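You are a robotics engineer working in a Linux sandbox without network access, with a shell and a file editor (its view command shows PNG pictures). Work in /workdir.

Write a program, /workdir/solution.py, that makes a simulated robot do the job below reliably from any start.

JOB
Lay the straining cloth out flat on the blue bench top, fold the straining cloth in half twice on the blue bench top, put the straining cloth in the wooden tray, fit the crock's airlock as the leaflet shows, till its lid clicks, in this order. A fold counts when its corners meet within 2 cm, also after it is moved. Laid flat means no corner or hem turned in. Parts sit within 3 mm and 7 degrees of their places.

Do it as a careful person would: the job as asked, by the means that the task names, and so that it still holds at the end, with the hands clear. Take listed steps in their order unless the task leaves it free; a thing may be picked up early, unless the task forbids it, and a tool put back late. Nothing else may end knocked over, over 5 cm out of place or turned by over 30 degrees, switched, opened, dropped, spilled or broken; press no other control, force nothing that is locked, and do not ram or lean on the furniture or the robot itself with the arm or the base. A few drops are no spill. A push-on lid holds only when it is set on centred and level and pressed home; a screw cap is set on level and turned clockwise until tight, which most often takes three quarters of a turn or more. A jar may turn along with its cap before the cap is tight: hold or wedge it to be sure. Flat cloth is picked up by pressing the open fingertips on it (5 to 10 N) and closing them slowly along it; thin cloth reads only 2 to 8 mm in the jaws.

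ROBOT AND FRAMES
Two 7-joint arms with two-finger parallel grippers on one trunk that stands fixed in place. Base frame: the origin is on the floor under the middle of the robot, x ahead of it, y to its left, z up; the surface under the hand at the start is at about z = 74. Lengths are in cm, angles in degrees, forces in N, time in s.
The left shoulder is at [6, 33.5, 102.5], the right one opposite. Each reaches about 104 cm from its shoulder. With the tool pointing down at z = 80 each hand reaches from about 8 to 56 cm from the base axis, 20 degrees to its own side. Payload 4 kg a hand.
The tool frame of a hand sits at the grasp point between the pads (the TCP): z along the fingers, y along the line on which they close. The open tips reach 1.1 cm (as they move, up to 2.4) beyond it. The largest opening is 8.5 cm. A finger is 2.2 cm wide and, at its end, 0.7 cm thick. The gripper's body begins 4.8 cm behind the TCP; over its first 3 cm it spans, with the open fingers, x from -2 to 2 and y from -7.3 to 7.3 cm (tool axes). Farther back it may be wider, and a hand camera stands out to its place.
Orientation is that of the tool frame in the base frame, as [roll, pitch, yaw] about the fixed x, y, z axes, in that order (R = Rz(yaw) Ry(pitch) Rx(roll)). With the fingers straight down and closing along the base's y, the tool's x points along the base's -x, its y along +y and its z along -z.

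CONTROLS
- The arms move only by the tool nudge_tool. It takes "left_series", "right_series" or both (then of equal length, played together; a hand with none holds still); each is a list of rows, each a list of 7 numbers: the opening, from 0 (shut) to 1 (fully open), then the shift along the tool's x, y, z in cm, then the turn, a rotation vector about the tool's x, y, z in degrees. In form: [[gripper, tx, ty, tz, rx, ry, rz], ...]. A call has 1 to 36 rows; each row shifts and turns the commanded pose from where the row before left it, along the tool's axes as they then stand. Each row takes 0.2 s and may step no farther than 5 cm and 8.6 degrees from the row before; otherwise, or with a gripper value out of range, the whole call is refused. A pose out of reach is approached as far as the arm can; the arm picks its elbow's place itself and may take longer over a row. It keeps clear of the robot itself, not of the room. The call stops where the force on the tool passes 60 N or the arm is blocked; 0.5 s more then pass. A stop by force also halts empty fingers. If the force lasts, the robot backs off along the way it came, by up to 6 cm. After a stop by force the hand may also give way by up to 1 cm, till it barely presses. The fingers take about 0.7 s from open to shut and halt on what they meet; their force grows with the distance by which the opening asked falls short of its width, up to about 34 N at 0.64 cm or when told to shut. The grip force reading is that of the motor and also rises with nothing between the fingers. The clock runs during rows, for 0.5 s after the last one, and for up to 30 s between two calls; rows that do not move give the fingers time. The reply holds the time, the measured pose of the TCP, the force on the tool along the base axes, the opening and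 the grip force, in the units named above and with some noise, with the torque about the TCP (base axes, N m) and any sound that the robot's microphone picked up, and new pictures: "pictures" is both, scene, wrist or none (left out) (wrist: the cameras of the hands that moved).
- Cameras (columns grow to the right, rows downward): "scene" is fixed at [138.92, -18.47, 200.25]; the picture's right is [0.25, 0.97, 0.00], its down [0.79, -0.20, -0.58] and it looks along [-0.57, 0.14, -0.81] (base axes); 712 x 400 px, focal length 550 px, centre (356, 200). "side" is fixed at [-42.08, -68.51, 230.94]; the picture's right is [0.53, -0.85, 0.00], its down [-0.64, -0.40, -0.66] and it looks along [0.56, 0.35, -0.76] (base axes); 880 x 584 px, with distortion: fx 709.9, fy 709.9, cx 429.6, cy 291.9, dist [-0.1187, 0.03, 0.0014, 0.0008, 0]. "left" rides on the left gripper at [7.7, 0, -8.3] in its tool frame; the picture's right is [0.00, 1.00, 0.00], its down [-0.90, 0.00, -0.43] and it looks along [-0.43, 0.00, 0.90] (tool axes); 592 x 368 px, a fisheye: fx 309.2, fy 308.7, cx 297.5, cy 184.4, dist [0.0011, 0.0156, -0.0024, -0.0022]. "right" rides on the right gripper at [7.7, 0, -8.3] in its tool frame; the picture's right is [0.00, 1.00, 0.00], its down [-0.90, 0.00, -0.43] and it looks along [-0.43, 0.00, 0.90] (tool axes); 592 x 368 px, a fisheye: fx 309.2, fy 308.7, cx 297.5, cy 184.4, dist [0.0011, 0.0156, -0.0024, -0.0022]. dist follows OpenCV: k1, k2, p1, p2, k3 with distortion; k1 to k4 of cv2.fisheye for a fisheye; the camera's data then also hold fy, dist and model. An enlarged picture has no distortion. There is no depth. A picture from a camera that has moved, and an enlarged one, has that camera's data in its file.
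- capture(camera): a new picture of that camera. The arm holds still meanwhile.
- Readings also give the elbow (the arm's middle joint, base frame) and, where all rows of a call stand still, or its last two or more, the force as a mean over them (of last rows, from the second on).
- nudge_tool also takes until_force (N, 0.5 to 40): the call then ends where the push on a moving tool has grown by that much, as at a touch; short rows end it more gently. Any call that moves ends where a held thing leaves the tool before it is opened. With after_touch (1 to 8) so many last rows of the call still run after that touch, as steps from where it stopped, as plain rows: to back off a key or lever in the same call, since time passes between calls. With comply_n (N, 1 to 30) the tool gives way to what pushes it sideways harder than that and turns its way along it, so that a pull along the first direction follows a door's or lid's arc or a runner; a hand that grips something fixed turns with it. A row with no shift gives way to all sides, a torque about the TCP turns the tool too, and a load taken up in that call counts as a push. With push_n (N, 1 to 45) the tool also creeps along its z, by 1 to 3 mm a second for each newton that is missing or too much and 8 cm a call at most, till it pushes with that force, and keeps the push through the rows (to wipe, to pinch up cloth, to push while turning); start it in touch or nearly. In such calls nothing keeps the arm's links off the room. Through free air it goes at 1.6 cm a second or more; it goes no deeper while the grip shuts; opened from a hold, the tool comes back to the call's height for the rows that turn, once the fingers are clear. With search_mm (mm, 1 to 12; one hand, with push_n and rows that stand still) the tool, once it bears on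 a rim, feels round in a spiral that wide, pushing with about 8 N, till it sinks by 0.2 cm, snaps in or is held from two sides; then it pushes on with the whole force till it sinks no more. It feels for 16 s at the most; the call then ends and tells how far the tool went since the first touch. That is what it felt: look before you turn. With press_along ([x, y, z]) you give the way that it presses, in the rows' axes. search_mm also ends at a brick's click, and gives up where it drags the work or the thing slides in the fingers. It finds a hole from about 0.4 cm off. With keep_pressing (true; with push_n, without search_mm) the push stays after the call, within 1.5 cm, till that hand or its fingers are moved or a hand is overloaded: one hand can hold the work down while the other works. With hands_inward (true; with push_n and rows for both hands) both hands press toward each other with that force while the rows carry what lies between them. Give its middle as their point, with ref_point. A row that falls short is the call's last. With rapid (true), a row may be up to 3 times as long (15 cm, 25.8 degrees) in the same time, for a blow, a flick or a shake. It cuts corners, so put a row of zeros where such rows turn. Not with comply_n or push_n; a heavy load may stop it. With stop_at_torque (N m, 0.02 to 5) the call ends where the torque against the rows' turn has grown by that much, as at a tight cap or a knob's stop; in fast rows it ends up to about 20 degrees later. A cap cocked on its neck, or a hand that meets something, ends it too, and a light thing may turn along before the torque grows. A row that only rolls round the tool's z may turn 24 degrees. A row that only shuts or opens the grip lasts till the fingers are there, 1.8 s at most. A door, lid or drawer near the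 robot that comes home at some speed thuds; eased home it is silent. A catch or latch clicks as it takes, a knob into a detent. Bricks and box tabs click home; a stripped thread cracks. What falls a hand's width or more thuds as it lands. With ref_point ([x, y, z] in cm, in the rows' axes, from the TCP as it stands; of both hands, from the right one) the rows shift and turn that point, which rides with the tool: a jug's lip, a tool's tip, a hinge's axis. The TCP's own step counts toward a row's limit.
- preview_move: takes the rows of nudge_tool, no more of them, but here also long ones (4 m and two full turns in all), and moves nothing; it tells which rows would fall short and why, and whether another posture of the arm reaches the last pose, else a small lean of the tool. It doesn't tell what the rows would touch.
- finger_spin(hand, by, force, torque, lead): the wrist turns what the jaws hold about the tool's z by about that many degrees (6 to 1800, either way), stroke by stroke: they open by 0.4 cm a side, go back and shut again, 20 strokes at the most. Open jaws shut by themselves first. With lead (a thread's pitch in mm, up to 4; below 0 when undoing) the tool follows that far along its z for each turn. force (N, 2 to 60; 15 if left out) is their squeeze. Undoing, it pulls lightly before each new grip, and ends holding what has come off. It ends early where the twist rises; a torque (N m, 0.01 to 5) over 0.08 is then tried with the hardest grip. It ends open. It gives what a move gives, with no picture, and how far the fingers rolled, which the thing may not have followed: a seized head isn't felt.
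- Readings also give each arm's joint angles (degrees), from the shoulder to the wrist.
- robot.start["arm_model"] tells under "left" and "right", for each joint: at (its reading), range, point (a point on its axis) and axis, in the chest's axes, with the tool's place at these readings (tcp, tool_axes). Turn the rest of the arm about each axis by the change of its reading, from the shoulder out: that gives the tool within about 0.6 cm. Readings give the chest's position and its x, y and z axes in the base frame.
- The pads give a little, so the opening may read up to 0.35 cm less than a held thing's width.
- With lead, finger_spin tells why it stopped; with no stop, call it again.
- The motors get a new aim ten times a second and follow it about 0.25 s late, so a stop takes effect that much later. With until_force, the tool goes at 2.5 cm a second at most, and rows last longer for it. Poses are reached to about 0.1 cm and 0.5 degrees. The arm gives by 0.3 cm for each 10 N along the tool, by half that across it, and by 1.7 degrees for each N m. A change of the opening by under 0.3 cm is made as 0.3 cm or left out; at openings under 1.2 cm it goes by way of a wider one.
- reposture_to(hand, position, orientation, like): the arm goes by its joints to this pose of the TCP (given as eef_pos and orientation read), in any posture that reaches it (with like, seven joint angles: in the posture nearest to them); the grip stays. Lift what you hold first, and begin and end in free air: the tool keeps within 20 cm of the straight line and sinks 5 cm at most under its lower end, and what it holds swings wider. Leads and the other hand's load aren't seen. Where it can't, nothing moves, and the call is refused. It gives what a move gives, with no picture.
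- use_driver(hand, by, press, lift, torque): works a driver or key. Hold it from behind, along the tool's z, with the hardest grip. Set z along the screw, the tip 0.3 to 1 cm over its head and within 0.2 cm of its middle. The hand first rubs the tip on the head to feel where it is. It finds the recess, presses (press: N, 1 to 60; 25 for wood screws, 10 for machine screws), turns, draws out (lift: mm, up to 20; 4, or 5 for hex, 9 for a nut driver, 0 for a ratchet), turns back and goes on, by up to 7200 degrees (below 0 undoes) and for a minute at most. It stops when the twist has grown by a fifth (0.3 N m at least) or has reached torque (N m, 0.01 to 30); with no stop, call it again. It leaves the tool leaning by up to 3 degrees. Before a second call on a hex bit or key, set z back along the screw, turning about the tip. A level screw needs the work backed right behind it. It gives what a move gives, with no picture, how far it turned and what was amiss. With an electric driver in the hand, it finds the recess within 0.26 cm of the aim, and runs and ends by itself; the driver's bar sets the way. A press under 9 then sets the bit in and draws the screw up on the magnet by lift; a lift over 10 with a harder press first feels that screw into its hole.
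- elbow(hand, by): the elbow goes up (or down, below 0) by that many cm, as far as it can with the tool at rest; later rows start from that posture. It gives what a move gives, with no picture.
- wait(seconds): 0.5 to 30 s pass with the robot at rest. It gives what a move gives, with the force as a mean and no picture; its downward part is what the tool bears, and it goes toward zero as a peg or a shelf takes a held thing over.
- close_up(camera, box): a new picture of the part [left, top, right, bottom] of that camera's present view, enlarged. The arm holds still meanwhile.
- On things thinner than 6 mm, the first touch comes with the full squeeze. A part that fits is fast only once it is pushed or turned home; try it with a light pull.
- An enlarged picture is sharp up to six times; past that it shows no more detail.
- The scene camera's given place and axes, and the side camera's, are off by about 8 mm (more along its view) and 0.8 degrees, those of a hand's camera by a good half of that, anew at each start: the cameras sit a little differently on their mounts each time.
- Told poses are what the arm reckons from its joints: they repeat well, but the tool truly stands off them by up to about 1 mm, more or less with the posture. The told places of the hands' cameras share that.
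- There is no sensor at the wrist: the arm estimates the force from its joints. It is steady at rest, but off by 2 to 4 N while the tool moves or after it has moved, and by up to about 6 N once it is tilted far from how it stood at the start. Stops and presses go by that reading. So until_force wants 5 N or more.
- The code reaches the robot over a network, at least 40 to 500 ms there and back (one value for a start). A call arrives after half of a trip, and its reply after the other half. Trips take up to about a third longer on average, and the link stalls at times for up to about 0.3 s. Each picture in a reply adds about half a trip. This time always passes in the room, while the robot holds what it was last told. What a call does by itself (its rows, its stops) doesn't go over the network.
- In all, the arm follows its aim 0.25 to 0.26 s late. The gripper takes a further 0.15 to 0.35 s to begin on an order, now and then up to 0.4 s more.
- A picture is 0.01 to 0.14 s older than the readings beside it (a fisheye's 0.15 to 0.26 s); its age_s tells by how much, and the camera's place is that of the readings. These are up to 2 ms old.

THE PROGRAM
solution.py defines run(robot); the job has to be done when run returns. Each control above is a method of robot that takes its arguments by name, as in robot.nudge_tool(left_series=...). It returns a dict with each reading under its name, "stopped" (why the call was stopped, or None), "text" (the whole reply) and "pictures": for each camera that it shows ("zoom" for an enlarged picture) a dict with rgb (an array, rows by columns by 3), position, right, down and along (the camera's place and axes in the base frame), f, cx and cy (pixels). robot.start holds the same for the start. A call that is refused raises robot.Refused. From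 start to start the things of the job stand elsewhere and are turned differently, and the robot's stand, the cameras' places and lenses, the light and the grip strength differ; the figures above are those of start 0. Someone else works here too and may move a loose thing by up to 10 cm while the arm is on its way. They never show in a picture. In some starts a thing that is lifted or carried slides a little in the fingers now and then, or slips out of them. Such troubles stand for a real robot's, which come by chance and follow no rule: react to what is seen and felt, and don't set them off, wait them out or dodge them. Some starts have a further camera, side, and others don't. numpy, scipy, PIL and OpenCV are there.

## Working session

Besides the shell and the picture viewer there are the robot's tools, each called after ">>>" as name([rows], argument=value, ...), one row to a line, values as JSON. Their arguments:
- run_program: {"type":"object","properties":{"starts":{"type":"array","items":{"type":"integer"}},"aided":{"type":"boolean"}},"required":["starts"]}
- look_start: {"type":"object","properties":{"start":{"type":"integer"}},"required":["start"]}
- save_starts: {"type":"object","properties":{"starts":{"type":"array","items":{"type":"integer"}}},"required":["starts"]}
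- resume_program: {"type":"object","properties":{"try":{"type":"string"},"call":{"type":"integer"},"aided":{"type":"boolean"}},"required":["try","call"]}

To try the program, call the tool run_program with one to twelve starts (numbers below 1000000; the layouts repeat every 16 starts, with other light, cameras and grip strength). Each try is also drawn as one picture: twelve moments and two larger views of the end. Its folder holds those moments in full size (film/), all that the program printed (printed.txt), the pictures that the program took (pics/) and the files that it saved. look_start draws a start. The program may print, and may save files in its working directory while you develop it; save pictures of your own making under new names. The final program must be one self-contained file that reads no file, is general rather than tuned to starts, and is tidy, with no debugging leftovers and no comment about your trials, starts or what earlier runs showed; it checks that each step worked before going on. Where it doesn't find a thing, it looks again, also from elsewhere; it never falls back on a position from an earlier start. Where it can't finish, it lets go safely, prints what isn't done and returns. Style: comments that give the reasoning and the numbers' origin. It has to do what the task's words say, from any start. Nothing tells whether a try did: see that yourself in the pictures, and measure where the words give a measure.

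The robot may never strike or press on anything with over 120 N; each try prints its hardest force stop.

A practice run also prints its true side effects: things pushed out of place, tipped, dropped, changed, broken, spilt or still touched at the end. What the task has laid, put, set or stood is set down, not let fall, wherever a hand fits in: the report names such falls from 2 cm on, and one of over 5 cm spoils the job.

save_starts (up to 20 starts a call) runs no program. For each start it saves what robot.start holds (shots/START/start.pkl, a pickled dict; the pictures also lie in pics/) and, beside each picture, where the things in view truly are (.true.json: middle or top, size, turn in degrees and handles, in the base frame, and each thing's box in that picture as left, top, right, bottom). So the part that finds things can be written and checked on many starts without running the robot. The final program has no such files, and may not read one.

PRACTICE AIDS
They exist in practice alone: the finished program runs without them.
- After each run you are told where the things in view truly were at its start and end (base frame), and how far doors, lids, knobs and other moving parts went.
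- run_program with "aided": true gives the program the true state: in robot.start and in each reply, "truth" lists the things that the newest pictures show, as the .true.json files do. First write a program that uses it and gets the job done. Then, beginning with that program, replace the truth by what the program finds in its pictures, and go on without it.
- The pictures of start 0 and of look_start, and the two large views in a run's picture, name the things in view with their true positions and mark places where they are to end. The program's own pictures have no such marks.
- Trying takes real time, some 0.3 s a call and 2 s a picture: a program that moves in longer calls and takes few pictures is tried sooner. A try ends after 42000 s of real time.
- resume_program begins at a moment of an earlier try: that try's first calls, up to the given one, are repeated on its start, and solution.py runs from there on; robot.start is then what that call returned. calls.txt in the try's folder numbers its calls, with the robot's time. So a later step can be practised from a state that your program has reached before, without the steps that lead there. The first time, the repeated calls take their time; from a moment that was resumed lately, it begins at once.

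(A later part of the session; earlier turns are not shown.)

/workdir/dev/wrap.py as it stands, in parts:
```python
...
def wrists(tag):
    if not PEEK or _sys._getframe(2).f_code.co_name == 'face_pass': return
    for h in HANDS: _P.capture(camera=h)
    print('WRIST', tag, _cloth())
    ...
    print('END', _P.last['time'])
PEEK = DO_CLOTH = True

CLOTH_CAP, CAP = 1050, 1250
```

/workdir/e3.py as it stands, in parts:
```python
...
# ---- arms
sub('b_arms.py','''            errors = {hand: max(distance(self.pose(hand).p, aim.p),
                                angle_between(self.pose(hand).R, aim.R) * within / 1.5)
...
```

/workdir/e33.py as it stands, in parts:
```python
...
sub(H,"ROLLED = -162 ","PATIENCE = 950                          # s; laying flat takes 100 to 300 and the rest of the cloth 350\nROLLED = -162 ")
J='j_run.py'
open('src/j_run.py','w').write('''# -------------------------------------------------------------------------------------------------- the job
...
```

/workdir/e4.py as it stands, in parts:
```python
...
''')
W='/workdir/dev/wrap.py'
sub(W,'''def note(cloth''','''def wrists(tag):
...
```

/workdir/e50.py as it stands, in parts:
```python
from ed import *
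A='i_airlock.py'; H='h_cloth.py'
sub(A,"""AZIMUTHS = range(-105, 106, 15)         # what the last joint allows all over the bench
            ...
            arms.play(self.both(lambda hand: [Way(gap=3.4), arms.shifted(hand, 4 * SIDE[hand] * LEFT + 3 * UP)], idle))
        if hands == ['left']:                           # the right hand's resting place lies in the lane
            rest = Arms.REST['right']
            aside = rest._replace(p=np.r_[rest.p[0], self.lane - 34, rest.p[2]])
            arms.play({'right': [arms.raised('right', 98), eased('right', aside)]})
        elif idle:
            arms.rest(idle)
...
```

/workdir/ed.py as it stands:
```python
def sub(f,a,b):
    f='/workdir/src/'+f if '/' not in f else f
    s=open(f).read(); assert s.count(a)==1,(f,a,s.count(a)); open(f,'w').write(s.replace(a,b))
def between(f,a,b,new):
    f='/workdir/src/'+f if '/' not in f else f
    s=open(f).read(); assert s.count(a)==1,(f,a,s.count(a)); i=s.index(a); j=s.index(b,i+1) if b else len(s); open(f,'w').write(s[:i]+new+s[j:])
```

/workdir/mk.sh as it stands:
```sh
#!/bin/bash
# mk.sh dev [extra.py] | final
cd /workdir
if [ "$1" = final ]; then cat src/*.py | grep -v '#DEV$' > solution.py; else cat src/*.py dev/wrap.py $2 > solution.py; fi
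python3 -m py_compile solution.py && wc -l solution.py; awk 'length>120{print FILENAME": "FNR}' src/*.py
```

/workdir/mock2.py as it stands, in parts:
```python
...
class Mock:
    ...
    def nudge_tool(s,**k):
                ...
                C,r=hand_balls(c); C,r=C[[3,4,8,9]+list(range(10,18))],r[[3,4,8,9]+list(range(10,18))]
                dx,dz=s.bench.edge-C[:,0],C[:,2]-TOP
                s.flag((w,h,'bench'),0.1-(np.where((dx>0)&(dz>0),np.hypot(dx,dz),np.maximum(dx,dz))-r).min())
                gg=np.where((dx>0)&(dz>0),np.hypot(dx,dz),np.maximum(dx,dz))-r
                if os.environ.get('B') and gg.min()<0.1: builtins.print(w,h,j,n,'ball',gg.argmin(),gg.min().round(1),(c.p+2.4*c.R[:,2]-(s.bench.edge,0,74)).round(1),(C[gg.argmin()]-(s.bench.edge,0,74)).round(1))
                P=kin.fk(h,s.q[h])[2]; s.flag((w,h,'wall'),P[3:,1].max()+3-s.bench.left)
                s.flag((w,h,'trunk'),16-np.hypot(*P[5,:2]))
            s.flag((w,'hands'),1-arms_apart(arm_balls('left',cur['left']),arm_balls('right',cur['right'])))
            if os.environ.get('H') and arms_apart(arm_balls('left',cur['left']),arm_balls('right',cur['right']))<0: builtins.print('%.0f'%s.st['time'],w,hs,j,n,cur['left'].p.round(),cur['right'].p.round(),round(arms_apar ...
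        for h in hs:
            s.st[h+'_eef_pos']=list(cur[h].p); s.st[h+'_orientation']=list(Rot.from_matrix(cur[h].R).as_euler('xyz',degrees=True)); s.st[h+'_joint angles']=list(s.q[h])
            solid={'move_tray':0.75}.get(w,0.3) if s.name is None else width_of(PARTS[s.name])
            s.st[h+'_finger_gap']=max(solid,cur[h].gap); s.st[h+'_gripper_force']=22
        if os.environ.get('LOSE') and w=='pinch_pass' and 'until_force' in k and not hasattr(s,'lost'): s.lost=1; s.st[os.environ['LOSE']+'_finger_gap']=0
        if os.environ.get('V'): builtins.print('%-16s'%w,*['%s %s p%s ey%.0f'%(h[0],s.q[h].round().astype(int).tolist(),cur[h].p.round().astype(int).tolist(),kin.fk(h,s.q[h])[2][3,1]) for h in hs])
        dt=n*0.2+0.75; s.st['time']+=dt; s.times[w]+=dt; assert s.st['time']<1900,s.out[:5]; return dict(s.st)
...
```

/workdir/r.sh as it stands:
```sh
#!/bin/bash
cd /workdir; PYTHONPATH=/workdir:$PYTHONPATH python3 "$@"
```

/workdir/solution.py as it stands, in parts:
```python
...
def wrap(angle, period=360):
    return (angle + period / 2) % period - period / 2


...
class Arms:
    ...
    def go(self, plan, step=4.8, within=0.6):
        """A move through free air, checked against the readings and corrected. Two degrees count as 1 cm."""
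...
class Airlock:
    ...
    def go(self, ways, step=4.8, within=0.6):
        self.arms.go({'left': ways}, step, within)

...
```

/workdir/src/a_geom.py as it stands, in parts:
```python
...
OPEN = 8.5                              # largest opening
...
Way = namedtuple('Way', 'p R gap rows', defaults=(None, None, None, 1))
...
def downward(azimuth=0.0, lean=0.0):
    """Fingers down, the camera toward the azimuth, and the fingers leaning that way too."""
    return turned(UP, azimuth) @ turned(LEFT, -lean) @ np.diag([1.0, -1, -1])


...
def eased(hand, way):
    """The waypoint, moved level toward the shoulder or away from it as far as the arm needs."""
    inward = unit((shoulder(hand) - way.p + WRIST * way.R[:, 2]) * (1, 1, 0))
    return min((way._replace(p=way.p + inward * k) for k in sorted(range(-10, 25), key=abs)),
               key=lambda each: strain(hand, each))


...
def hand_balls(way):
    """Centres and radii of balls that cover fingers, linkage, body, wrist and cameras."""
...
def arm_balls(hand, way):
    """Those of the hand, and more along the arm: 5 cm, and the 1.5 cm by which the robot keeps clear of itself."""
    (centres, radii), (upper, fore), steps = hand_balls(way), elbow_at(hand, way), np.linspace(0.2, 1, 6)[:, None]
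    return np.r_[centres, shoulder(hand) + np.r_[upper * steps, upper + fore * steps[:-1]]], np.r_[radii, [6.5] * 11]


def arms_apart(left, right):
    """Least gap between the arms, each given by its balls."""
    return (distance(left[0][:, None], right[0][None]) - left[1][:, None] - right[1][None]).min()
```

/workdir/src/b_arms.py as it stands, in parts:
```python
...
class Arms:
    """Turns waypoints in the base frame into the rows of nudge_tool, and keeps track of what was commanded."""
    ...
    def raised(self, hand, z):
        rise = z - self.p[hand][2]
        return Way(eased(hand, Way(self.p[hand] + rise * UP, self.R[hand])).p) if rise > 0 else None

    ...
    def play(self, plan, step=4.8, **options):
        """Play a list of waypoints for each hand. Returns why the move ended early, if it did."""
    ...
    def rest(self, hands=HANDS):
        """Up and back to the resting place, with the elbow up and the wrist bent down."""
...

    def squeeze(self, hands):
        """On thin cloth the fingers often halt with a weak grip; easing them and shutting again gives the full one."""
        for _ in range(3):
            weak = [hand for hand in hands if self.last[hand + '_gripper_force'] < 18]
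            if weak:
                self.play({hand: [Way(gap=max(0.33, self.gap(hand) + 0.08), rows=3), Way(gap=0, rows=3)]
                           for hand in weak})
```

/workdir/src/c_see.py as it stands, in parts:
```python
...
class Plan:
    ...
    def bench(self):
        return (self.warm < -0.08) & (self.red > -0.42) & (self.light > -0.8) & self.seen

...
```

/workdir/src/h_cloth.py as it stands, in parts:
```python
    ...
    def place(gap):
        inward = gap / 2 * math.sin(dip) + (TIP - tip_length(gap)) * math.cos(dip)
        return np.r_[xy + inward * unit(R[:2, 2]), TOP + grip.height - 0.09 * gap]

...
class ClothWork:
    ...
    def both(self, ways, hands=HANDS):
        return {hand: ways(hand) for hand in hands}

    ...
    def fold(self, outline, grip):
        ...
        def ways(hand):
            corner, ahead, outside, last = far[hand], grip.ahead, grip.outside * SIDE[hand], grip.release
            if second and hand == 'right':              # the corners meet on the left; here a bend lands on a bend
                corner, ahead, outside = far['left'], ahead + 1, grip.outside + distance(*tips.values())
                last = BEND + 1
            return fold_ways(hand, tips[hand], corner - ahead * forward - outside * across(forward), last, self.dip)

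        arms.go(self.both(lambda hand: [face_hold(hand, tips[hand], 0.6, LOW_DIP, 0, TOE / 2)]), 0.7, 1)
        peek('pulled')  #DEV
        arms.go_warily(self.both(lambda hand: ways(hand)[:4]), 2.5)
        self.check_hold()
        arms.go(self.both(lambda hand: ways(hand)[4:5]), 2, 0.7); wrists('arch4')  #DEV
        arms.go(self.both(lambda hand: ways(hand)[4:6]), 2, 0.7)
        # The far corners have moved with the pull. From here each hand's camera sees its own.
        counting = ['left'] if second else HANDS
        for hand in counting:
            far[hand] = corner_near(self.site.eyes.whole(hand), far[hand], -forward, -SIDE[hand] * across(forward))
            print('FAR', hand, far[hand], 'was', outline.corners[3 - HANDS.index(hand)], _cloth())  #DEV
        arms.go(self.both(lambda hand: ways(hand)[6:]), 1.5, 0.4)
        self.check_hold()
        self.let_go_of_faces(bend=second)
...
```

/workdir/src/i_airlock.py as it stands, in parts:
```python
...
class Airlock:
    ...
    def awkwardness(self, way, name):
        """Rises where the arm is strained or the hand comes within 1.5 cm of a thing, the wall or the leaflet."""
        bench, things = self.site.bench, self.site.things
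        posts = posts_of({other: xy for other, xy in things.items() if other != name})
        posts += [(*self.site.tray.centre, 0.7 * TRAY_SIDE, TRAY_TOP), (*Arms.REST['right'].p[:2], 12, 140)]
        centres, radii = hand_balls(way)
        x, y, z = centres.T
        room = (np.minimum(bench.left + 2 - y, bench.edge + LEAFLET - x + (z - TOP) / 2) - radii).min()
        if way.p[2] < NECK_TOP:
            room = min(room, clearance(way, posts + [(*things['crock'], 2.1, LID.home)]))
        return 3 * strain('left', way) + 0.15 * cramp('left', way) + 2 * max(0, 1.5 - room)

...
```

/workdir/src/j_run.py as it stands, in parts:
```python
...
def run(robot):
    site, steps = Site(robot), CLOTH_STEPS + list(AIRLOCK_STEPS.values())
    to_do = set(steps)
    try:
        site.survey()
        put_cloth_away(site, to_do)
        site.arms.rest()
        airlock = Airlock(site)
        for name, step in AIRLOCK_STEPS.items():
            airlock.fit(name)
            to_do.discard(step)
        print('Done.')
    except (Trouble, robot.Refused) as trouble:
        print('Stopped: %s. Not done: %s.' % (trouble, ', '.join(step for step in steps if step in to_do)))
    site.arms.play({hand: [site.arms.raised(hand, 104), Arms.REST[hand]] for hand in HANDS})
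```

```bash
cd /workdir; python3 - <<'E'
from ed import *
A='i_airlock.py'; H='h_cloth.py'
sub('b_arms.py',"    def squeeze(self, hands):",'''    def make_room(self, y):
        """The right hand waits as far out as y, since the left one will work near its resting place."""
        x, _, z = self.REST['right'].p
        self.play({'right': [self.raised('right', 98), eased('right', Way(np.array([x, y, z]), downward(), OPEN))]})

    def squeeze(self, hands):''')
between(H,"        if hands == ['left']:  ","        elif idle:","""        if hands == ['left']:
            arms.make_room(self.lane - 34)
""")
sub(A,"(*Arms.REST['right'].p[:2], 12, 140)","(*self.arms.p['right'][:2], 12, 140)")
sub('j_run.py',"        site.arms.rest()\n","        site.arms.rest()\n        site.arms.make_room(site.bench.right + 12)\n")
E
./mk.sh dev;  FALL=1 NOCLOTH=1 OMP_NUM_THREADS=1 ./r.sh mock2.py 1 2>&1 | sed -E "s/'LIFT [a-z]+ [^']*',? ?//g" | cut -c1-200 | grep -v '^ *$'; LOSE=right OMP_NUM_THREADS=1 ./r.sh mock2.py 0 12 5 2>&1 | sed -E "s/'LIFT [a-z]+ [^']*',? ?//g"| cut -c1-400; OUT=1 OMP_NUM_THREADS=1 ./r.sh mock2.py 0 2 14 2>&1 | sed -E "s/'LIFT [a-z]+ [^']*',? ?//g"| cut -c1-400
```

```text
2230 solution.py
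2 edge 37.2 yb -5 lane 5 t 390 [] ['cup cost 2.6', 'Done.'] 
     reposture.left.[  49.   16.   27.  109. -111.  -15.   92.]=1.0
0 edge 37.2 yb -10 lane 10 t 395 [] ['cup cost 0.5', 'Done.'] 
3 edge 37.2 yb -5 lane 5 t 415 [] ['cup cost 11.3', 'cup cost 0.1', 'Done.'] 
1 edge 32.2 yb 0 lane -0 t 474 [] ['cup cost 0.2', 'Done.'] 
     reposture.left.[132. -37. 103.  76.  12.  84.  67.]=1.0 grip.left.things=1.1
4 edge 37.2 yb 0 lane -0 t 411 [] ['cup cost 71.9', 'cup cost 0.1', 'Done.'] 
6 edge 32.2 yb 0 lane -0 t 494 [] ['cup cost 19.1', 'cup cost 0.1', 'Done.'] 
     rest.left.j6=2.8
5 edge 37.2 yb 0 lane -0 t 413 [] ['cup cost 9.1', 'cup cost 0.1', 'Done.'] 
     grip.left.things=0.1
7 edge 42.2 yb 5 lane -5 t 402 [] ['cup cost 4.0', 'Done.'] 
     grip.left.things=1.2
8 edge 37.2 yb -10 lane 10 t 398 [] ['cup cost 0.4', 'Done.'] 
10 edge 37.2 yb 0 lane -0 t 400 [] ['cup cost 0.5', 'Done.'] 
     survey.left.wall=0.0
9 edge 37.2 yb -10 lane 10 t 315 [] ['cup cost 0.5', 'Done.'] 
11 edge 32.2 yb -15 lane 15 t 415 [] ['cup cost 74.7', 'cup cost 0.0', 'Done.'] 
12 edge 42.2 yb -10 lane 10 t 427 [] ['cup cost 28.8', 'cup cost 0.1', 'Done.'] 
     grip.left.things=0.8
14 edge 42.2 yb -5 lane 5 t 559 [] ['cup cost 25.0', 'cup cost 4.0', 'cup cost 0.1', 'Done.'] 
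13 edge 32.2 yb -5 lane 5 t 423 [] ['cup cost 12.4', 'cup cost 0.0', 'Done.'] 
     grip.left.things=0.2
{'survey': 7, 'measure_edge': 2, 'rest': 19, 'make_room': 2, 'see_things': 4, 'come_over': 93, 'grip': 71, 'lift': 21, 'sight': 6, 'insert': 25, 'seat_home': 17, 'find_lying': 22, 'shift_part': 70, 'p
5 edge 37.2 yb 0 lane -13 t 744 ['-22/50', '-12/50', '-12/50', '-13/50', '-13/50'] ['Laying the cloth flat: a hand does not hold the cloth', 'Done.'] 
     pinch.hands=2.2 let_go.right.tray=1.5 let_go_of_faces.right.tray=0.9 pat.left.tray=0.3
12 edge 42.2 yb -10 lane -8 t 749 ['-17/50', '-7/50', '-7/50', '-8/50', '-8/50'] ['Laying the cloth flat: a hand does not hold the cloth', 'Done.'] 
     let_go_of_faces.right.tray=0.5 pat.left.tray=0.5
{'survey': 7, 'measure_edge': 2, 'see_tray': 20, 'move_tray': 36, 'see_cloth': 60, 'pinch': 60, 'pinch_pass': 67, 'lay_down': 7, 'make_room': 4, 'let_go': 11, 'rest': 27, 'slide': 66, 'take_corners': 59, 'elbow': 24, 'draw_by_faces': 31, 'let_go_of_faces': 22, 'turn_back': 51, 'fold': 28, 'pat': 9, 'see_things': 4, 'come_over': 19, 'grip': 24, 'lift': 18, 'sight': 6, 'insert': 24, 'seat_home': 16,
2 edge 37.2 yb -5 lane -13 t 1022 ['-22/50', '-13/50', '-13/50', '-13/50', '-13/50'] ['Trouble with the cloth after 564 s: the cloth does not lie folded in the tray.', 'cup cost 0.3', 'Done.'] 
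     pinch.hands=0.4 let_go.right.tray=0.9 let_go_of_faces.right.tray=0.8 pat.left.tray=0.4
14 edge 42.2 yb -5 lane -19 t 1006 ['-22/66', '-18/50', '-18/50', '-19/50', '-19/50'] ['Trouble with the cloth after 560 s: the cloth does not lie folded in the tray.', 'Done.'] 
     pinch.hands=2.4 let_go.right.tray=1.0 let_go_of_faces.right.tray=0.4 pat.left.tray=0.6
{'survey': 7, 'measure_edge': 2, 'see_tray': 32, 'move_tray': 64, 'see_cloth': 86, 'pinch': 56, 'pinch_pass': 58, 'let_go': 11, 'slide': 124, 'take_corners': 104, 'elbow': 44, 'draw_by_faces': 46, 'let_go_of_faces': 40, 'rest': 44, 'turn_back': 51, 'fold': 55, 'reshuffle': 1, 'lay_down': 12, 'pat': 9, 'make_room': 2, 'see_things': 4, 'come_over': 22, 'grip': 24, 'lift': 18, 'sight': 6, 'insert': 2
```

```bash
cd /workdir; python3 - <<'E'
from ed import *
sub('h_cloth.py',"        arms.go(self.both(lambda hand: ways(hand)[4:5]), 2, 0.7); wrists('arch4')  #DEV\n","")
sub('/workdir/dev/wrap.py',"PEEK = DO_CLOTH = True","PEEK, DO_CLOTH = False, True")
sub('/workdir/dev/wrap.py',"CLOTH_CAP, CAP = 1050, 1250","CLOTH_CAP, CAP = 1350, 1600")
E
grep -n '#DEV' src/*.py | grep -v -E "print\(|peek\(|note\(|wrists\(|note_round" ; ./mk.sh final; python3 -m pyflakes solution.py 2>/dev/null; ./mk.sh dev; rm -rf src_032; cp -r src src_032; OMP_NUM_THREADS=1 ./r.sh mock2.py 0 8 15 2>&1 | tail -5 | cut -c1-300
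```

```text
2111 solution.py
2229 solution.py
    return self._map_async(func, iterable, mapstar, chunksize).get()
           ~~~~~~~~~~~~~~~~~~~~~~~~~~~~~~~~~~~~~~~~~~~~~~~~~~~~~~~^^
    raise self._value
KeyError: 15
```

```bash
cd /workdir; OMP_NUM_THREADS=1 ./r.sh mock2.py 0 8 9 2>&1 | sed -E "s/'LIFT [a-z]+ [^']*',? ?//g" | cut -c1-200; diff src_031/h_cloth.py src/h_cloth.py; df -h /workdir | tail -1
```

```text
9 edge 37.2 yb -10 lane -7 t 705 ['-16/50', '-7/50', '-7/50', '-7/50', '-7/50'] ['Done.'] 
     pinch.hands=1.9 let_go_of_faces.right.tray=0.8 pat.left.tray=0.3
8 edge 37.2 yb -10 lane -9 t 706 ['-19/50', '-8/50', '-8/50', '-9/50', '-9/50'] ['Done.'] 
     pinch.hands=2.5 let_go_of_faces.right.tray=0.8 pat.left.tray=0.4
{'survey': 7, 'measure_edge': 2, 'see_tray': 21, 'move_tray': 36, 'see_cloth': 57, 'pinch': 47, 'pinch_pass': 58, 'let_go': 9, 'slide': 67, 'take_corners': 60, 'elbow': 24, 'draw_by_faces': 32, 'let_g
16c16
< PATIENCE = 950                          # s; laying flat takes 100 to 300 and the rest of the cloth 350
---
> PATIENCE = 1300                         # s; laying flat takes 100 to 300 and the rest of the cloth 350
34c34
< DOUBLE = Grip(2.6, 2.8, 0.5, 6.5, 0.3, 4, 1.9, 1.2, 4.1)    # for a layer that lies back a little
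---
> DOUBLE = Grip(2.6, 2.8, 0.5, 6.5, 0.3, 4, 1.9, 1.6, 4.1)    # for a layer that lies back a little
377c377
<         hands = self.holders()[:1 if before_tray else 2]
---
>         hands = self.holders()[-1 if before_tray else -2:]
380a381,383
>         if hands == ['left']:
>             arms.make_room(self.lane - 34)
>         elif idle:
533c536
<                 corner, ahead, outside = far['left'], ahead + 1, grip.outside + distance(*tips.values())
---
>                 corner, ahead, outside = far['left'], ahead + 1.5, grip.outside + distance(*tips.values())
541d543
<         arms.go(self.both(lambda hand: ways(hand)[4:5]), 2, 0.7); wrists('arch4')  #DEV
555,556c557,558
<         if second:
<             misses = [sides_of(folded)[2] - sides_of(outline)[2], misses[3]]
---
>         if second:                                      # carrying the packet spreads a miss on the right to the left
>             misses = [sides_of(folded)[2] - sides_of(outline)[2], misses[1], misses[3]]
578,579c580,581
<         corner = self.check_in_tray(size).corners[3]
<         self.pat(corner - 1.6)
---
>         self.pat(self.check_in_tray(size, MISS).corners[3] - 1.6)
>         self.check_in_tray(size, MISS / 2 + 0.1)        # a miss makes it longer by half, as after folding
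592c594,595
<     def check_in_tray(self, size):
---
>     def check_in_tray(self, size, allowed):
>         """The packet's outline. If it is larger than it should be by more than allowed, it goes back on the bench."""
596c599,600
<         if not outline or outline.spill > 2.5 or outline.gaps.max() > 2.5:
---
>         if (not outline or outline.gaps.max() > MISS + 0.5
>                 or max(outline.spill, *(sides_of(outline) - np.tile(size[::-1], 2))) > allowed):
598c602
<                 self.reshuffle(cloth)                   # this puts it back on the bench
---
>                 self.reshuffle(cloth)
/dev/vda        252G   11G   71G  13% /
```

```bash
cd /workdir; python3 - <<'E'
from ed import *
sub('/workdir/mock2.py',"round(arms_apart(arm_balls('left',cur['left']),arm_balls('right',cur['right'])),1))","round(arms_apart(arm_balls('left',cur['left']),arm_balls('right',cur['right'])),1),'hand-hand',round(arms_apart(hand_balls(cur['left']),hand_balls(cur['right'])),1),'hand-arm',round(min(arms_apart(hand_balls(cur['left']),arm_balls('right',cur['right'])),arms_apart(arm_balls('left',cur['left']),hand_balls(cur['right']))),1))")
E
H=1 OMP_NUM_THREADS=1 ./r.sh mock2.py 0 8 14 2>&1 | grep hand-hand | cut -c1-200
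```

```text
70 pinch ['left', 'right'] 15 19 [ 47. -44.  98.] [ 76. -40.  98.] -1.5 hand-hand 18.0 hand-arm -1.5
70 pinch ['left', 'right'] 16 19 [ 47. -44.  94.] [ 76. -40.  94.] -1.0 hand-hand 18.5 hand-arm -1.0
69 pinch ['left', 'right'] 15 19 [ 52. -43.  98.] [ 81. -38.  98.] -1.4 hand-hand 17.1 hand-arm -1.4
69 pinch ['left', 'right'] 16 19 [ 52. -43.  94.] [ 81. -38.  94.] -0.4 hand-hand 17.2 hand-arm 0.2
69 pinch ['left', 'right'] 17 19 [ 52. -43.  90.] [ 81. -39.  90.] -0.0 hand-hand 17.2 hand-arm 1.3
```

>>> run_program(starts=[208,209,210,212,214,215,216,217,218,221,222,223])

```text
start 208: the program ran to its end; ended at 716 s after 355 calls; force stops 0; side effects: none; picture: runs/032_start208/film.png
truly, at the start (base frame, cm): straining cloth middle [51.3, -13.0, 76.1], its own corners [[45.2, -5.8, 74.1], [41.4, -16.4, 74.7], [50.7, -24.7, 74.1], [53.1, -5.4, 75.2]], 23% lying open; blue bench top top [72.0, -9.9, 74.0], turned -90.0 degrees; wooden tray top [65.2, -36.8, 74.4], turned -82.0 degrees; cider crock middle [62.9, 17.5, 81.6], turned -142.0 degrees; green neck ring middle [42.8, 41.2, 74.5], turned -165.0 degrees; rubber bung middle [54.8, 31.9, 75.4], turned 72.0 degrees; airlock cup middle [47.1, 22.2, 77.5], turned 139.0 degrees; yellow float middle [61.8, 4.2, 76.0], turned -25.0 degrees; red airlock lid middle [57.8, 41.7, 75.1], turned 44.0 degrees; drilled block middle [45.5, 31.1, 75.5], turned -90.0 degrees; wooden tray middle [65.2, -36.8, 75.7], turned -82.0 degrees
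truly, at the end (base frame, cm): straining cloth middle [66.1, -36.8, 74.7], its own corners [[72.2, -26.2, 74.9], [72.0, -26.5, 75.2], [71.9, -25.6, 74.5], [71.9, -25.8, 74.7]], 26% lying open; blue bench top top [72.0, -9.9, 74.0], turned -90.0 degrees; wooden tray top [65.3, -37.3, 74.4], turned -82.0 degrees; cider crock middle [62.9, 17.5, 81.6], turned -142.0 degrees; green neck ring middle [63.0, 17.4, 87.3], turned -105.0 degrees; rubber bung middle [63.0, 17.5, 89.0], turned 66.0 degrees; airlock cup middle [63.0, 17.5, 91.7], turned 149.0 degrees; yellow float middle [63.0, 17.5, 93.6], turned -39.0 degrees; red airlock lid middle [63.0, 17.5, 95.1], turned 43.0 degrees; drilled block middle [45.5, 31.1, 75.5], turned -90.0 degrees; wooden tray middle [65.3, -37.3, 75.7], turned -82.0 degrees; airlock leaflet middle [87.3, 25.0, 87.3], turned -105.0 degrees

start 209: the program ran to its end; ended at 695 s after 346 calls; force stops 0; side effects: none; picture: runs/032_start209/film.png
truly, at the start (base frame, cm): straining cloth middle [52.8, -3.6, 75.9], its own corners [[45.9, 2.5, 74.1], [41.3, -6.2, 75.3], [51.2, -14.3, 74.3], [64.1, 1.9, 74.1]], 31% lying open; blue bench top top [67.0, 0.1, 74.0], turned -90.0 degrees; wooden tray top [57.0, -36.4, 74.4], turned -85.0 degrees; cider crock middle [70.9, 22.9, 81.6], turned -161.0 degrees; green neck ring middle [51.2, 27.7, 74.5], turned -45.0 degrees; rubber bung middle [59.1, 35.7, 75.4], turned -117.0 degrees; airlock cup middle [47.7, 14.1, 77.5], turned 168.0 degrees; yellow float middle [46.6, 36.5, 76.0], turned 124.0 degrees; red airlock lid middle [62.7, 49.5, 75.1], turned 82.0 degrees; drilled block middle [40.5, 41.1, 75.5], turned -90.0 degrees
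truly, at the end (base frame, cm): straining cloth middle [59.7, -37.0, 74.9], its own corners [[66.5, -27.4, 74.6], [66.8, -27.9, 75.1], [66.9, -27.9, 75.2], [66.5, -27.9, 74.5]], 25% lying open; blue bench top top [67.0, 0.1, 74.0], turned -90.0 degrees; wooden tray top [57.6, -37.0, 74.4], turned -85.0 degrees; cider crock middle [70.9, 22.9, 81.6], turned -161.0 degrees; green neck ring middle [71.0, 22.9, 87.3], turned -60.0 degrees; rubber bung middle [70.9, 22.8, 89.0], turned -120.0 degrees; airlock cup middle [70.9, 22.8, 91.7], turned 175.0 degrees; yellow float middle [70.9, 22.8, 93.6], turned 160.0 degrees; red airlock lid middle [70.9, 22.8, 95.1], turned 90.0 degrees; wooden tray middle [57.6, -37.0, 75.7], turned -85.0 degrees; drilled block middle [40.5, 41.1, 75.5], turned -90.0 degrees

start 210: the program ran to its end; ended at 741 s after 336 calls; force stops 0; side effects: none; picture: runs/032_start210/film.png
truly, at the start (base frame, cm): straining cloth middle [54.4, -10.2, 76.0], its own corners [[45.7, -6.3, 74.1], [44.2, -15.3, 77.3], [58.0, -20.3, 74.1], [63.6, 2.7, 74.1]], 29% lying open; blue bench top top [72.0, -4.9, 74.0], turned -90.0 degrees; wooden tray top [60.4, -44.0, 74.4], turned -63.0 degrees; cider crock middle [74.3, 15.7, 81.6], turned 157.0 degrees; green neck ring middle [56.0, 20.1, 74.5], turned 99.0 degrees; rubber bung middle [60.6, 29.5, 75.4], turned -63.0 degrees; airlock cup middle [50.2, 14.8, 75.7], turned 83.0 degrees; yellow float middle [64.0, 35.1, 76.0], turned 131.0 degrees; red airlock lid middle [62.7, 42.3, 75.1], turned -14.0 degrees; drilled block middle [45.5, 36.1, 75.5], turned -90.0 degrees
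truly, at the end (base frame, cm): straining cloth middle [62.1, -41.8, 75.0], its own corners [[66.4, -31.1, 74.5], [67.5, -31.3, 74.5], [67.6, -31.9, 74.7], [66.1, -31.2, 74.5]], 25% lying open; blue bench top top [72.0, -4.9, 74.0], turned -90.0 degrees; wooden tray top [60.7, -44.4, 74.4], turned -63.0 degrees; cider crock middle [74.3, 15.7, 81.6], turned 157.0 degrees; green neck ring middle [74.4, 15.8, 87.3], turned 68.0 degrees; rubber bung middle [74.4, 15.7, 89.0], turned -60.0 degrees; airlock cup middle [74.3, 15.7, 91.7], turned 73.0 degrees; yellow float middle [74.4, 15.6, 93.6], turned 142.0 degrees; red airlock lid middle [74.3, 15.7, 95.1], turned -13.0 degrees; drilled block middle [45.5, 36.1, 75.5], turned -90.0 degrees; wooden tray middle [60.7, -44.4, 75.7], turned -63.0 degrees

start 212: the program ran to its end; ended at 724 s after 345 calls; force stops 0; side effects: none; picture: runs/032_start212/film.png
truly, at the start (base frame, cm): straining cloth middle [55.4, 0.9, 75.9], its own corners [[48.2, 7.1, 74.1], [43.9, -2.7, 75.1], [55.7, -9.5, 74.1], [66.9, 6.9, 74.1]], 29% lying open; blue bench top top [72.0, 0.1, 74.0], turned -90.0 degrees; wooden tray top [57.8, -32.9, 74.4], turned -94.0 degrees; cider crock middle [73.2, 20.7, 81.6], turned 149.0 degrees; green neck ring middle [50.2, 16.3, 74.5], turned -139.0 degrees; rubber bung middle [69.1, 45.4, 75.4], turned -175.0 degrees; airlock cup middle [59.8, 31.9, 77.5], turned -69.0 degrees; yellow float middle [58.6, 25.2, 76.0], turned -151.0 degrees; red airlock lid middle [56.1, 43.5, 75.1], turned -17.0 degrees; drilled block middle [45.5, 41.1, 75.5], turned -90.0 degrees; wooden tray middle [57.8, -32.9, 75.7], turned -94.0 degrees
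truly, at the end (base frame, cm): straining cloth middle [58.0, -33.0, 74.9], its own corners [[65.4, -23.8, 74.7], [65.3, -22.9, 74.5], [66.2, -24.7, 75.9], [66.1, -24.3, 75.8]], 26% lying open; blue bench top top [72.0, 0.1, 74.0], turned -90.0 degrees; wooden tray top [58.0, -33.1, 74.4], turned -93.0 degrees; cider crock middle [73.3, 20.7, 81.6], turned 149.0 degrees; green neck ring middle [73.2, 20.7, 87.3], turned -142.0 degrees; rubber bung middle [73.3, 20.7, 89.0], turned 179.0 degrees; airlock cup middle [73.3, 20.7, 91.7], turned -70.0 degrees; yellow float middle [73.4, 20.7, 93.6], turned -149.0 degrees; red airlock lid middle [73.3, 20.7, 95.1], turned -21.0 degrees; wooden tray middle [58.0, -33.1, 75.7], turned -93.0 degrees; drilled block middle [45.5, 41.1, 75.5], turned -90.0 degrees

start 214: the program ran to its end; ended at 1200 s after 556 calls; force stops 0; side effects: none; picture: runs/032_start214/film.png
truly, at the start (base frame, cm): straining cloth middle [53.9, -1.6, 76.0], its own corners [[45.5, 1.9, 74.1], [44.0, -8.4, 75.9], [57.1, -10.2, 74.2], [64.2, 11.7, 74.1]], 28% lying open; blue bench top top [67.0, 0.1, 74.0], turned -90.0 degrees; wooden tray top [58.8, -30.5, 74.4], turned -84.0 degrees; cider crock middle [63.5, 31.7, 81.6], turned -44.0 degrees; green neck ring middle [36.4, 32.9, 74.5], turned -104.0 degrees; rubber bung middle [34.9, 20.5, 75.4], turned 149.0 degrees; airlock cup middle [44.6, 32.6, 77.5], turned 96.0 degrees; yellow float middle [37.0, 25.7, 76.0], turned -63.0 degrees; red airlock lid middle [47.3, 14.7, 75.1], turned 80.0 degrees; drilled block middle [40.5, 41.1, 75.5], turned -90.0 degrees; wooden tray middle [58.8, -30.5, 75.7], turned -84.0 degrees
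truly, at the end (base frame, cm): straining cloth middle [58.9, -31.4, 74.8], its own corners [[66.4, -21.4, 75.4], [66.7, -21.7, 74.7], [66.3, -21.5, 74.7], [66.3, -21.5, 75.2]], 26% lying open; blue bench top top [67.0, 0.1, 74.0], turned -90.0 degrees; wooden tray top [58.5, -31.0, 74.4], turned -84.0 degrees; cider crock middle [63.5, 31.7, 81.6], turned -44.0 degrees; green neck ring middle [63.6, 31.7, 87.3], turned -133.0 degrees; rubber bung middle [63.6, 31.7, 89.0], turned 104.0 degrees; airlock cup middle [63.6, 31.7, 91.7], turned 68.0 degrees; yellow float middle [63.6, 31.7, 93.6], turned -101.0 degrees; red airlock lid middle [63.6, 31.7, 95.1], turned 90.0 degrees; wooden tray middle [58.5, -31.0, 75.7], turned -84.0 degrees; drilled block middle [40.5, 41.1, 75.5], turned -90.0 degrees; airlock leaflet middle [88.2, 38.5, 87.3], turned -85.0 degrees

start 215: the program ran to its end; ended at 992 s after 605 calls; force stops 0; side effects: none; picture: runs/032_start215/film.png
truly, at the start (base frame, cm): straining cloth middle [58.1, 9.5, 76.1], its own corners [[50.3, 13.6, 74.1], [47.1, 5.1, 75.0], [62.4, -2.1, 74.1], [58.1, 13.5, 77.2]], 24% lying open; blue bench top top [77.0, 5.1, 74.0], turned -90.0 degrees; wooden tray top [70.4, -31.6, 74.4], turned -63.0 degrees; cider crock middle [70.5, 38.8, 81.6], turned -137.0 degrees; green neck ring middle [56.1, 38.1, 74.5], turned 173.0 degrees; rubber bung middle [54.9, 57.5, 75.4], turned 16.0 degrees; airlock cup middle [55.3, 25.8, 75.7], turned -164.0 degrees; yellow float middle [57.1, 21.6, 76.0], turned 119.0 degrees; red airlock lid middle [67.2, 55.2, 75.1], turned -23.0 degrees; drilled block middle [50.5, 46.1, 75.5], turned -90.0 degrees
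truly, at the end (base frame, cm): straining cloth middle [72.7, -31.4, 75.0], its own corners [[73.7, -19.3, 74.6], [73.5, -19.6, 74.5], [74.4, -20.5, 75.3], [74.1, -20.4, 74.8]], 25% lying open; blue bench top top [77.0, 5.1, 74.0], turned -90.0 degrees; wooden tray top [70.5, -31.9, 74.4], turned -63.0 degrees; cider crock middle [70.5, 38.8, 81.6], turned -137.0 degrees; green neck ring middle [70.5, 38.8, 87.3], turned -156.0 degrees; rubber bung middle [70.5, 38.8, 89.3], turned 16.0 degrees; airlock cup middle [70.6, 39.0, 92.0], turned 29.0 degrees; yellow float middle [70.6, 39.1, 93.9], turned 119.0 degrees; red airlock lid middle [67.3, 54.8, 75.1], turned -27.0 degrees; drilled block middle [50.5, 46.1, 75.5], turned -90.0 degrees; wooden tray middle [70.5, -31.9, 75.7], turned -63.0 degrees

start 216: the program ran to its end; ended at 656 s after 318 calls; force stops 0; side effects: none; picture: runs/032_start216/film.png
truly, at the start (base frame, cm): straining cloth middle [58.8, -7.6, 75.9], its own corners [[52.9, 0.0, 74.1], [48.4, -9.8, 74.9], [57.3, -17.9, 74.1], [75.3, -3.0, 74.1]], 28% lying open; blue bench top top [72.0, -9.9, 74.0], turned -90.0 degrees; wooden tray top [68.1, -46.7, 74.4], turned -108.0 degrees; cider crock middle [65.9, 16.5, 81.6], turned 154.0 degrees; green neck ring middle [51.3, 13.8, 74.5], turned 17.0 degrees; rubber bung middle [48.4, 3.2, 75.4], turned -113.0 degrees; airlock cup middle [56.6, 29.8, 77.5], turned 3.0 degrees; yellow float middle [60.9, 45.2, 76.0], turned 26.0 degrees; red airlock lid middle [72.7, 36.0, 75.1], turned 43.0 degrees; drilled block middle [45.5, 31.1, 75.5], turned -90.0 degrees
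truly, at the end (base frame, cm): straining cloth middle [68.9, -46.4, 74.8], its own corners [[79.6, -40.4, 74.6], [80.2, -40.9, 74.8], [80.0, -40.8, 75.0], [80.0, -40.7, 74.6]], 26% lying open; blue bench top top [72.0, -9.9, 74.0], turned -90.0 degrees; wooden tray top [68.1, -46.9, 74.4], turned -108.0 degrees; cider crock middle [66.0, 16.5, 81.6], turned 154.0 degrees; green neck ring middle [66.0, 16.5, 87.3], turned 31.0 degrees; rubber bung middle [66.0, 16.4, 89.0], turned -115.0 degrees; airlock cup middle [66.1, 16.4, 91.7], turned 0.0 degrees; yellow float middle [66.2, 16.4, 93.6], turned 25.0 degrees; red airlock lid middle [66.1, 16.4, 95.1], turned 38.0 degrees; drilled block middle [45.5, 31.1, 75.5], turned -90.0 degrees; wooden tray middle [68.1, -46.9, 75.7], turned -108.0 degrees

start 217: the program ran to its end; ended at 682 s after 332 calls; force stops 0; side effects: none; picture: runs/032_start217/film.png
truly, at the start (base frame, cm): straining cloth middle [62.7, -9.0, 75.9], its own corners [[54.5, -6.0, 74.1], [53.5, -15.2, 75.2], [69.6, -15.1, 74.1], [62.3, -5.9, 77.5]], 25% lying open; blue bench top top [72.0, -9.9, 74.0], turned -90.0 degrees; wooden tray top [64.2, -51.4, 74.4], turned -71.0 degrees; cider crock middle [73.4, 18.1, 81.6], turned 141.0 degrees; green neck ring middle [61.4, 39.7, 74.5], turned -101.0 degrees; rubber bung middle [56.4, 29.4, 75.4], turned -124.0 degrees; airlock cup middle [72.1, 34.9, 77.5], turned -158.0 degrees; yellow float middle [40.8, 22.2, 76.0], turned 87.0 degrees; red airlock lid middle [60.4, 19.6, 75.1], turned -32.0 degrees; drilled block middle [45.5, 31.1, 75.5], turned -90.0 degrees
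truly, at the end (base frame, cm): straining cloth middle [64.6, -51.0, 74.7], its own corners [[68.0, -39.5, 75.1], [67.9, -39.3, 74.9], [68.2, -38.9, 74.7], [68.4, -38.8, 74.6]], 26% lying open; blue bench top top [72.0, -9.9, 74.0], turned -90.0 degrees; wooden tray top [64.8, -51.7, 74.4], turned -70.0 degrees; cider crock middle [73.4, 18.1, 81.6], turned 141.0 degrees; green neck ring middle [73.5, 18.0, 87.3], turned -100.0 degrees; rubber bung middle [73.5, 18.1, 89.0], turned -123.0 degrees; airlock cup middle [73.4, 18.1, 91.7], turned -156.0 degrees; yellow float middle [73.4, 18.0, 93.6], turned 43.0 degrees; red airlock lid middle [73.4, 18.1, 95.1], turned -60.0 degrees; drilled block middle [45.5, 31.1, 75.5], turned -90.0 degrees; wooden tray middle [64.8, -51.7, 75.7], turned -70.0 degrees

start 218: the program ran to its end; ended at 1413 s after 636 calls; force stops 0; side effects: none; picture: runs/032_start218/film.png
truly, at the start (base frame, cm): straining cloth middle [57.2, 2.2, 76.0], its own corners [[51.5, 8.8, 74.1], [46.3, 0.5, 74.7], [57.9, -9.2, 74.1], [69.0, 9.3, 74.1]], 25% lying open; blue bench top top [72.0, 0.1, 74.0], turned -90.0 degrees; wooden tray top [69.7, -39.5, 74.4], turned -66.0 degrees; cider crock middle [72.6, 26.8, 81.6], turned -67.0 degrees; green neck ring middle [42.8, 49.8, 74.5], turned -159.0 degrees; rubber bung middle [57.8, 42.0, 75.4], turned -81.0 degrees; airlock cup middle [43.1, 27.0, 77.5], turned -169.0 degrees; yellow float middle [69.7, 47.9, 76.0], turned 98.0 degrees; red airlock lid middle [59.3, 29.2, 75.1], turned -7.0 degrees; drilled block middle [45.5, 41.1, 75.5], turned -90.0 degrees
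truly, at the end (base frame, cm): straining cloth middle [71.6, -38.1, 75.0], its own corners [[75.8, -27.6, 74.7], [76.2, -28.2, 75.5], [76.1, -28.3, 75.6], [75.8, -27.6, 74.5]], 25% lying open; blue bench top top [72.0, 0.1, 74.0], turned -90.0 degrees; wooden tray top [69.8, -40.2, 74.4], turned -66.0 degrees; cider crock middle [72.6, 26.8, 81.6], turned -67.0 degrees; green neck ring middle [72.7, 26.8, 87.3], turned -129.0 degrees; rubber bung middle [72.7, 26.9, 89.0], turned -85.0 degrees; airlock cup middle [72.7, 26.9, 91.7], turned 161.0 degrees; yellow float middle [72.8, 26.9, 93.6], turned 96.0 degrees; red airlock lid middle [72.7, 26.9, 95.1], turned -36.0 degrees; drilled block middle [45.5, 41.1, 75.5], turned -90.0 degrees; wooden tray middle [69.8, -40.2, 75.7], turned -66.0 degrees

start 221: the program ran to its end; ended at 1182 s after 543 calls; force stops 0; side effects: none; picture: runs/032_start221/film.png
truly, at the start (base frame, cm): straining cloth middle [49.6, -8.1, 76.0], its own corners [[42.3, -3.0, 74.1], [39.2, -12.9, 74.6], [50.9, -17.3, 74.1], [59.8, -2.0, 74.1]], 26% lying open; blue bench top top [67.0, -4.9, 74.0], turned -90.0 degrees; wooden tray top [62.3, -40.5, 74.4], turned -105.0 degrees; cider crock middle [67.6, 15.7, 81.6], turned -119.0 degrees; green neck ring middle [52.9, 8.2, 74.5], turned -54.0 degrees; rubber bung middle [36.0, 28.5, 75.4], turned -149.0 degrees; airlock cup middle [57.7, 29.1, 77.5], turned -47.0 degrees; yellow float middle [58.7, 52.2, 76.0], turned -109.0 degrees; red airlock lid middle [49.8, 30.2, 75.1], turned 48.0 degrees; drilled block middle [40.5, 36.1, 75.5], turned -90.0 degrees
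truly, at the end (base frame, cm): straining cloth middle [62.7, -40.8, 74.7], its own corners [[73.2, -34.7, 74.8], [73.5, -34.1, 74.7], [73.5, -33.9, 74.5], [72.8, -35.0, 75.1]], 26% lying open; blue bench top top [67.0, -4.9, 74.0], turned -90.0 degrees; wooden tray top [62.1, -41.2, 74.4], turned -105.0 degrees; cider crock middle [67.6, 15.7, 81.6], turned -119.0 degrees; green neck ring middle [67.6, 15.7, 87.3], turned -58.0 degrees; rubber bung middle [67.7, 15.6, 89.0], turned 149.0 degrees; airlock cup middle [67.6, 15.6, 91.7], turned -42.0 degrees; yellow float middle [67.6, 15.6, 93.6], turned -125.0 degrees; red airlock lid middle [67.6, 15.6, 95.1], turned 29.0 degrees; drilled block middle [40.5, 36.1, 75.5], turned -90.0 degrees; wooden tray middle [62.1, -41.2, 75.7], turned -105.0 degrees; airlock leaflet middle [87.7, 29.3, 87.3], turned -93.0 degrees

start 222: the program ran to its end; ended at 690 s after 329 calls; force stops 0; side effects: none; picture: runs/032_start222/film.png
truly, at the start (base frame, cm): straining cloth middle [58.0, -6.5, 76.0], its own corners [[55.2, 2.0, 74.1], [47.2, -4.5, 74.3], [54.9, -16.3, 74.1], [63.0, -7.9, 80.3]], 24% lying open; blue bench top top [77.0, -4.9, 74.0], turned -90.0 degrees; wooden tray top [70.7, -47.9, 74.4], turned -100.0 degrees; cider crock middle [68.7, 12.4, 81.6], turned 54.0 degrees; green neck ring middle [67.8, 36.2, 74.5], turned -94.0 degrees; rubber bung middle [49.9, 49.2, 75.4], turned -130.0 degrees; airlock cup middle [50.2, 23.8, 77.5], turned -27.0 degrees; yellow float middle [68.2, 42.7, 76.0], turned 22.0 degrees; red airlock lid middle [62.8, 27.1, 75.1], turned 17.0 degrees; drilled block middle [50.5, 36.1, 75.5], turned -90.0 degrees
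truly, at the end (base frame, cm): straining cloth middle [72.4, -48.2, 74.8], its own corners [[81.3, -39.9, 75.2], [80.8, -39.5, 74.9], [81.7, -39.7, 74.7], [81.9, -39.7, 74.5]], 26% lying open; blue bench top top [77.0, -4.9, 74.0], turned -90.0 degrees; wooden tray top [70.6, -48.6, 74.4], turned -100.0 degrees; cider crock middle [68.7, 12.4, 81.6], turned 54.0 degrees; green neck ring middle [68.8, 12.4, 87.3], turned -123.0 degrees; rubber bung middle [68.8, 12.4, 89.0], turned -129.0 degrees; airlock cup middle [68.8, 12.4, 91.7], turned -21.0 degrees; yellow float middle [68.9, 12.4, 93.6], turned 29.0 degrees; red airlock lid middle [68.8, 12.4, 95.1], turned 30.0 degrees; drilled block middle [50.5, 36.1, 75.5], turned -90.0 degrees; wooden tray middle [70.6, -48.6, 75.7], turned -100.0 degrees

start 223: the program ran to its end; ended at 679 s after 342 calls; force stops 0; side effects: none; picture: runs/032_start223/film.png
truly, at the start (base frame, cm): straining cloth middle [59.5, -7.4, 75.8], its own corners [[51.7, -1.5, 74.1], [48.5, -12.0, 76.1], [63.0, -19.4, 74.1], [71.8, 3.8, 74.1]], 31% lying open; blue bench top top [72.0, -4.9, 74.0], turned -90.0 degrees; wooden tray top [63.3, -39.1, 74.4], turned -110.0 degrees; cider crock middle [64.2, 12.6, 81.6], turned 69.0 degrees; green neck ring middle [48.0, 25.6, 74.5], turned 70.0 degrees; rubber bung middle [53.7, 34.9, 75.4], turned -172.0 degrees; airlock cup middle [48.0, 14.8, 77.5], turned 165.0 degrees; yellow float middle [50.6, 9.8, 76.0], turned -43.0 degrees; red airlock lid middle [63.3, 31.0, 75.1], turned 84.0 degrees; drilled block middle [45.5, 36.1, 75.5], turned -90.0 degrees
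truly, at the end (base frame, cm): straining cloth middle [64.8, -40.5, 74.9], its own corners [[74.6, -33.3, 74.6], [74.6, -33.6, 74.5], [74.1, -34.2, 75.2], [74.2, -34.2, 75.0]], 26% lying open; blue bench top top [72.0, -4.9, 74.0], turned -90.0 degrees; wooden tray top [63.0, -39.5, 74.4], turned -109.0 degrees; cider crock middle [64.2, 12.6, 81.6], turned 69.0 degrees; green neck ring middle [64.3, 12.6, 87.3], turned 26.0 degrees; rubber bung middle [64.3, 12.5, 89.0], turned -172.0 degrees; airlock cup middle [64.3, 12.5, 91.7], turned 170.0 degrees; yellow float middle [64.3, 12.5, 93.6], turned -37.0 degrees; red airlock lid middle [64.3, 12.5, 95.1], turned 90.0 degrees; drilled block middle [45.5, 36.1, 75.5], turned -90.0 degrees; wooden tray middle [63.0, -39.5, 75.7], turned -109.0 degrees
```

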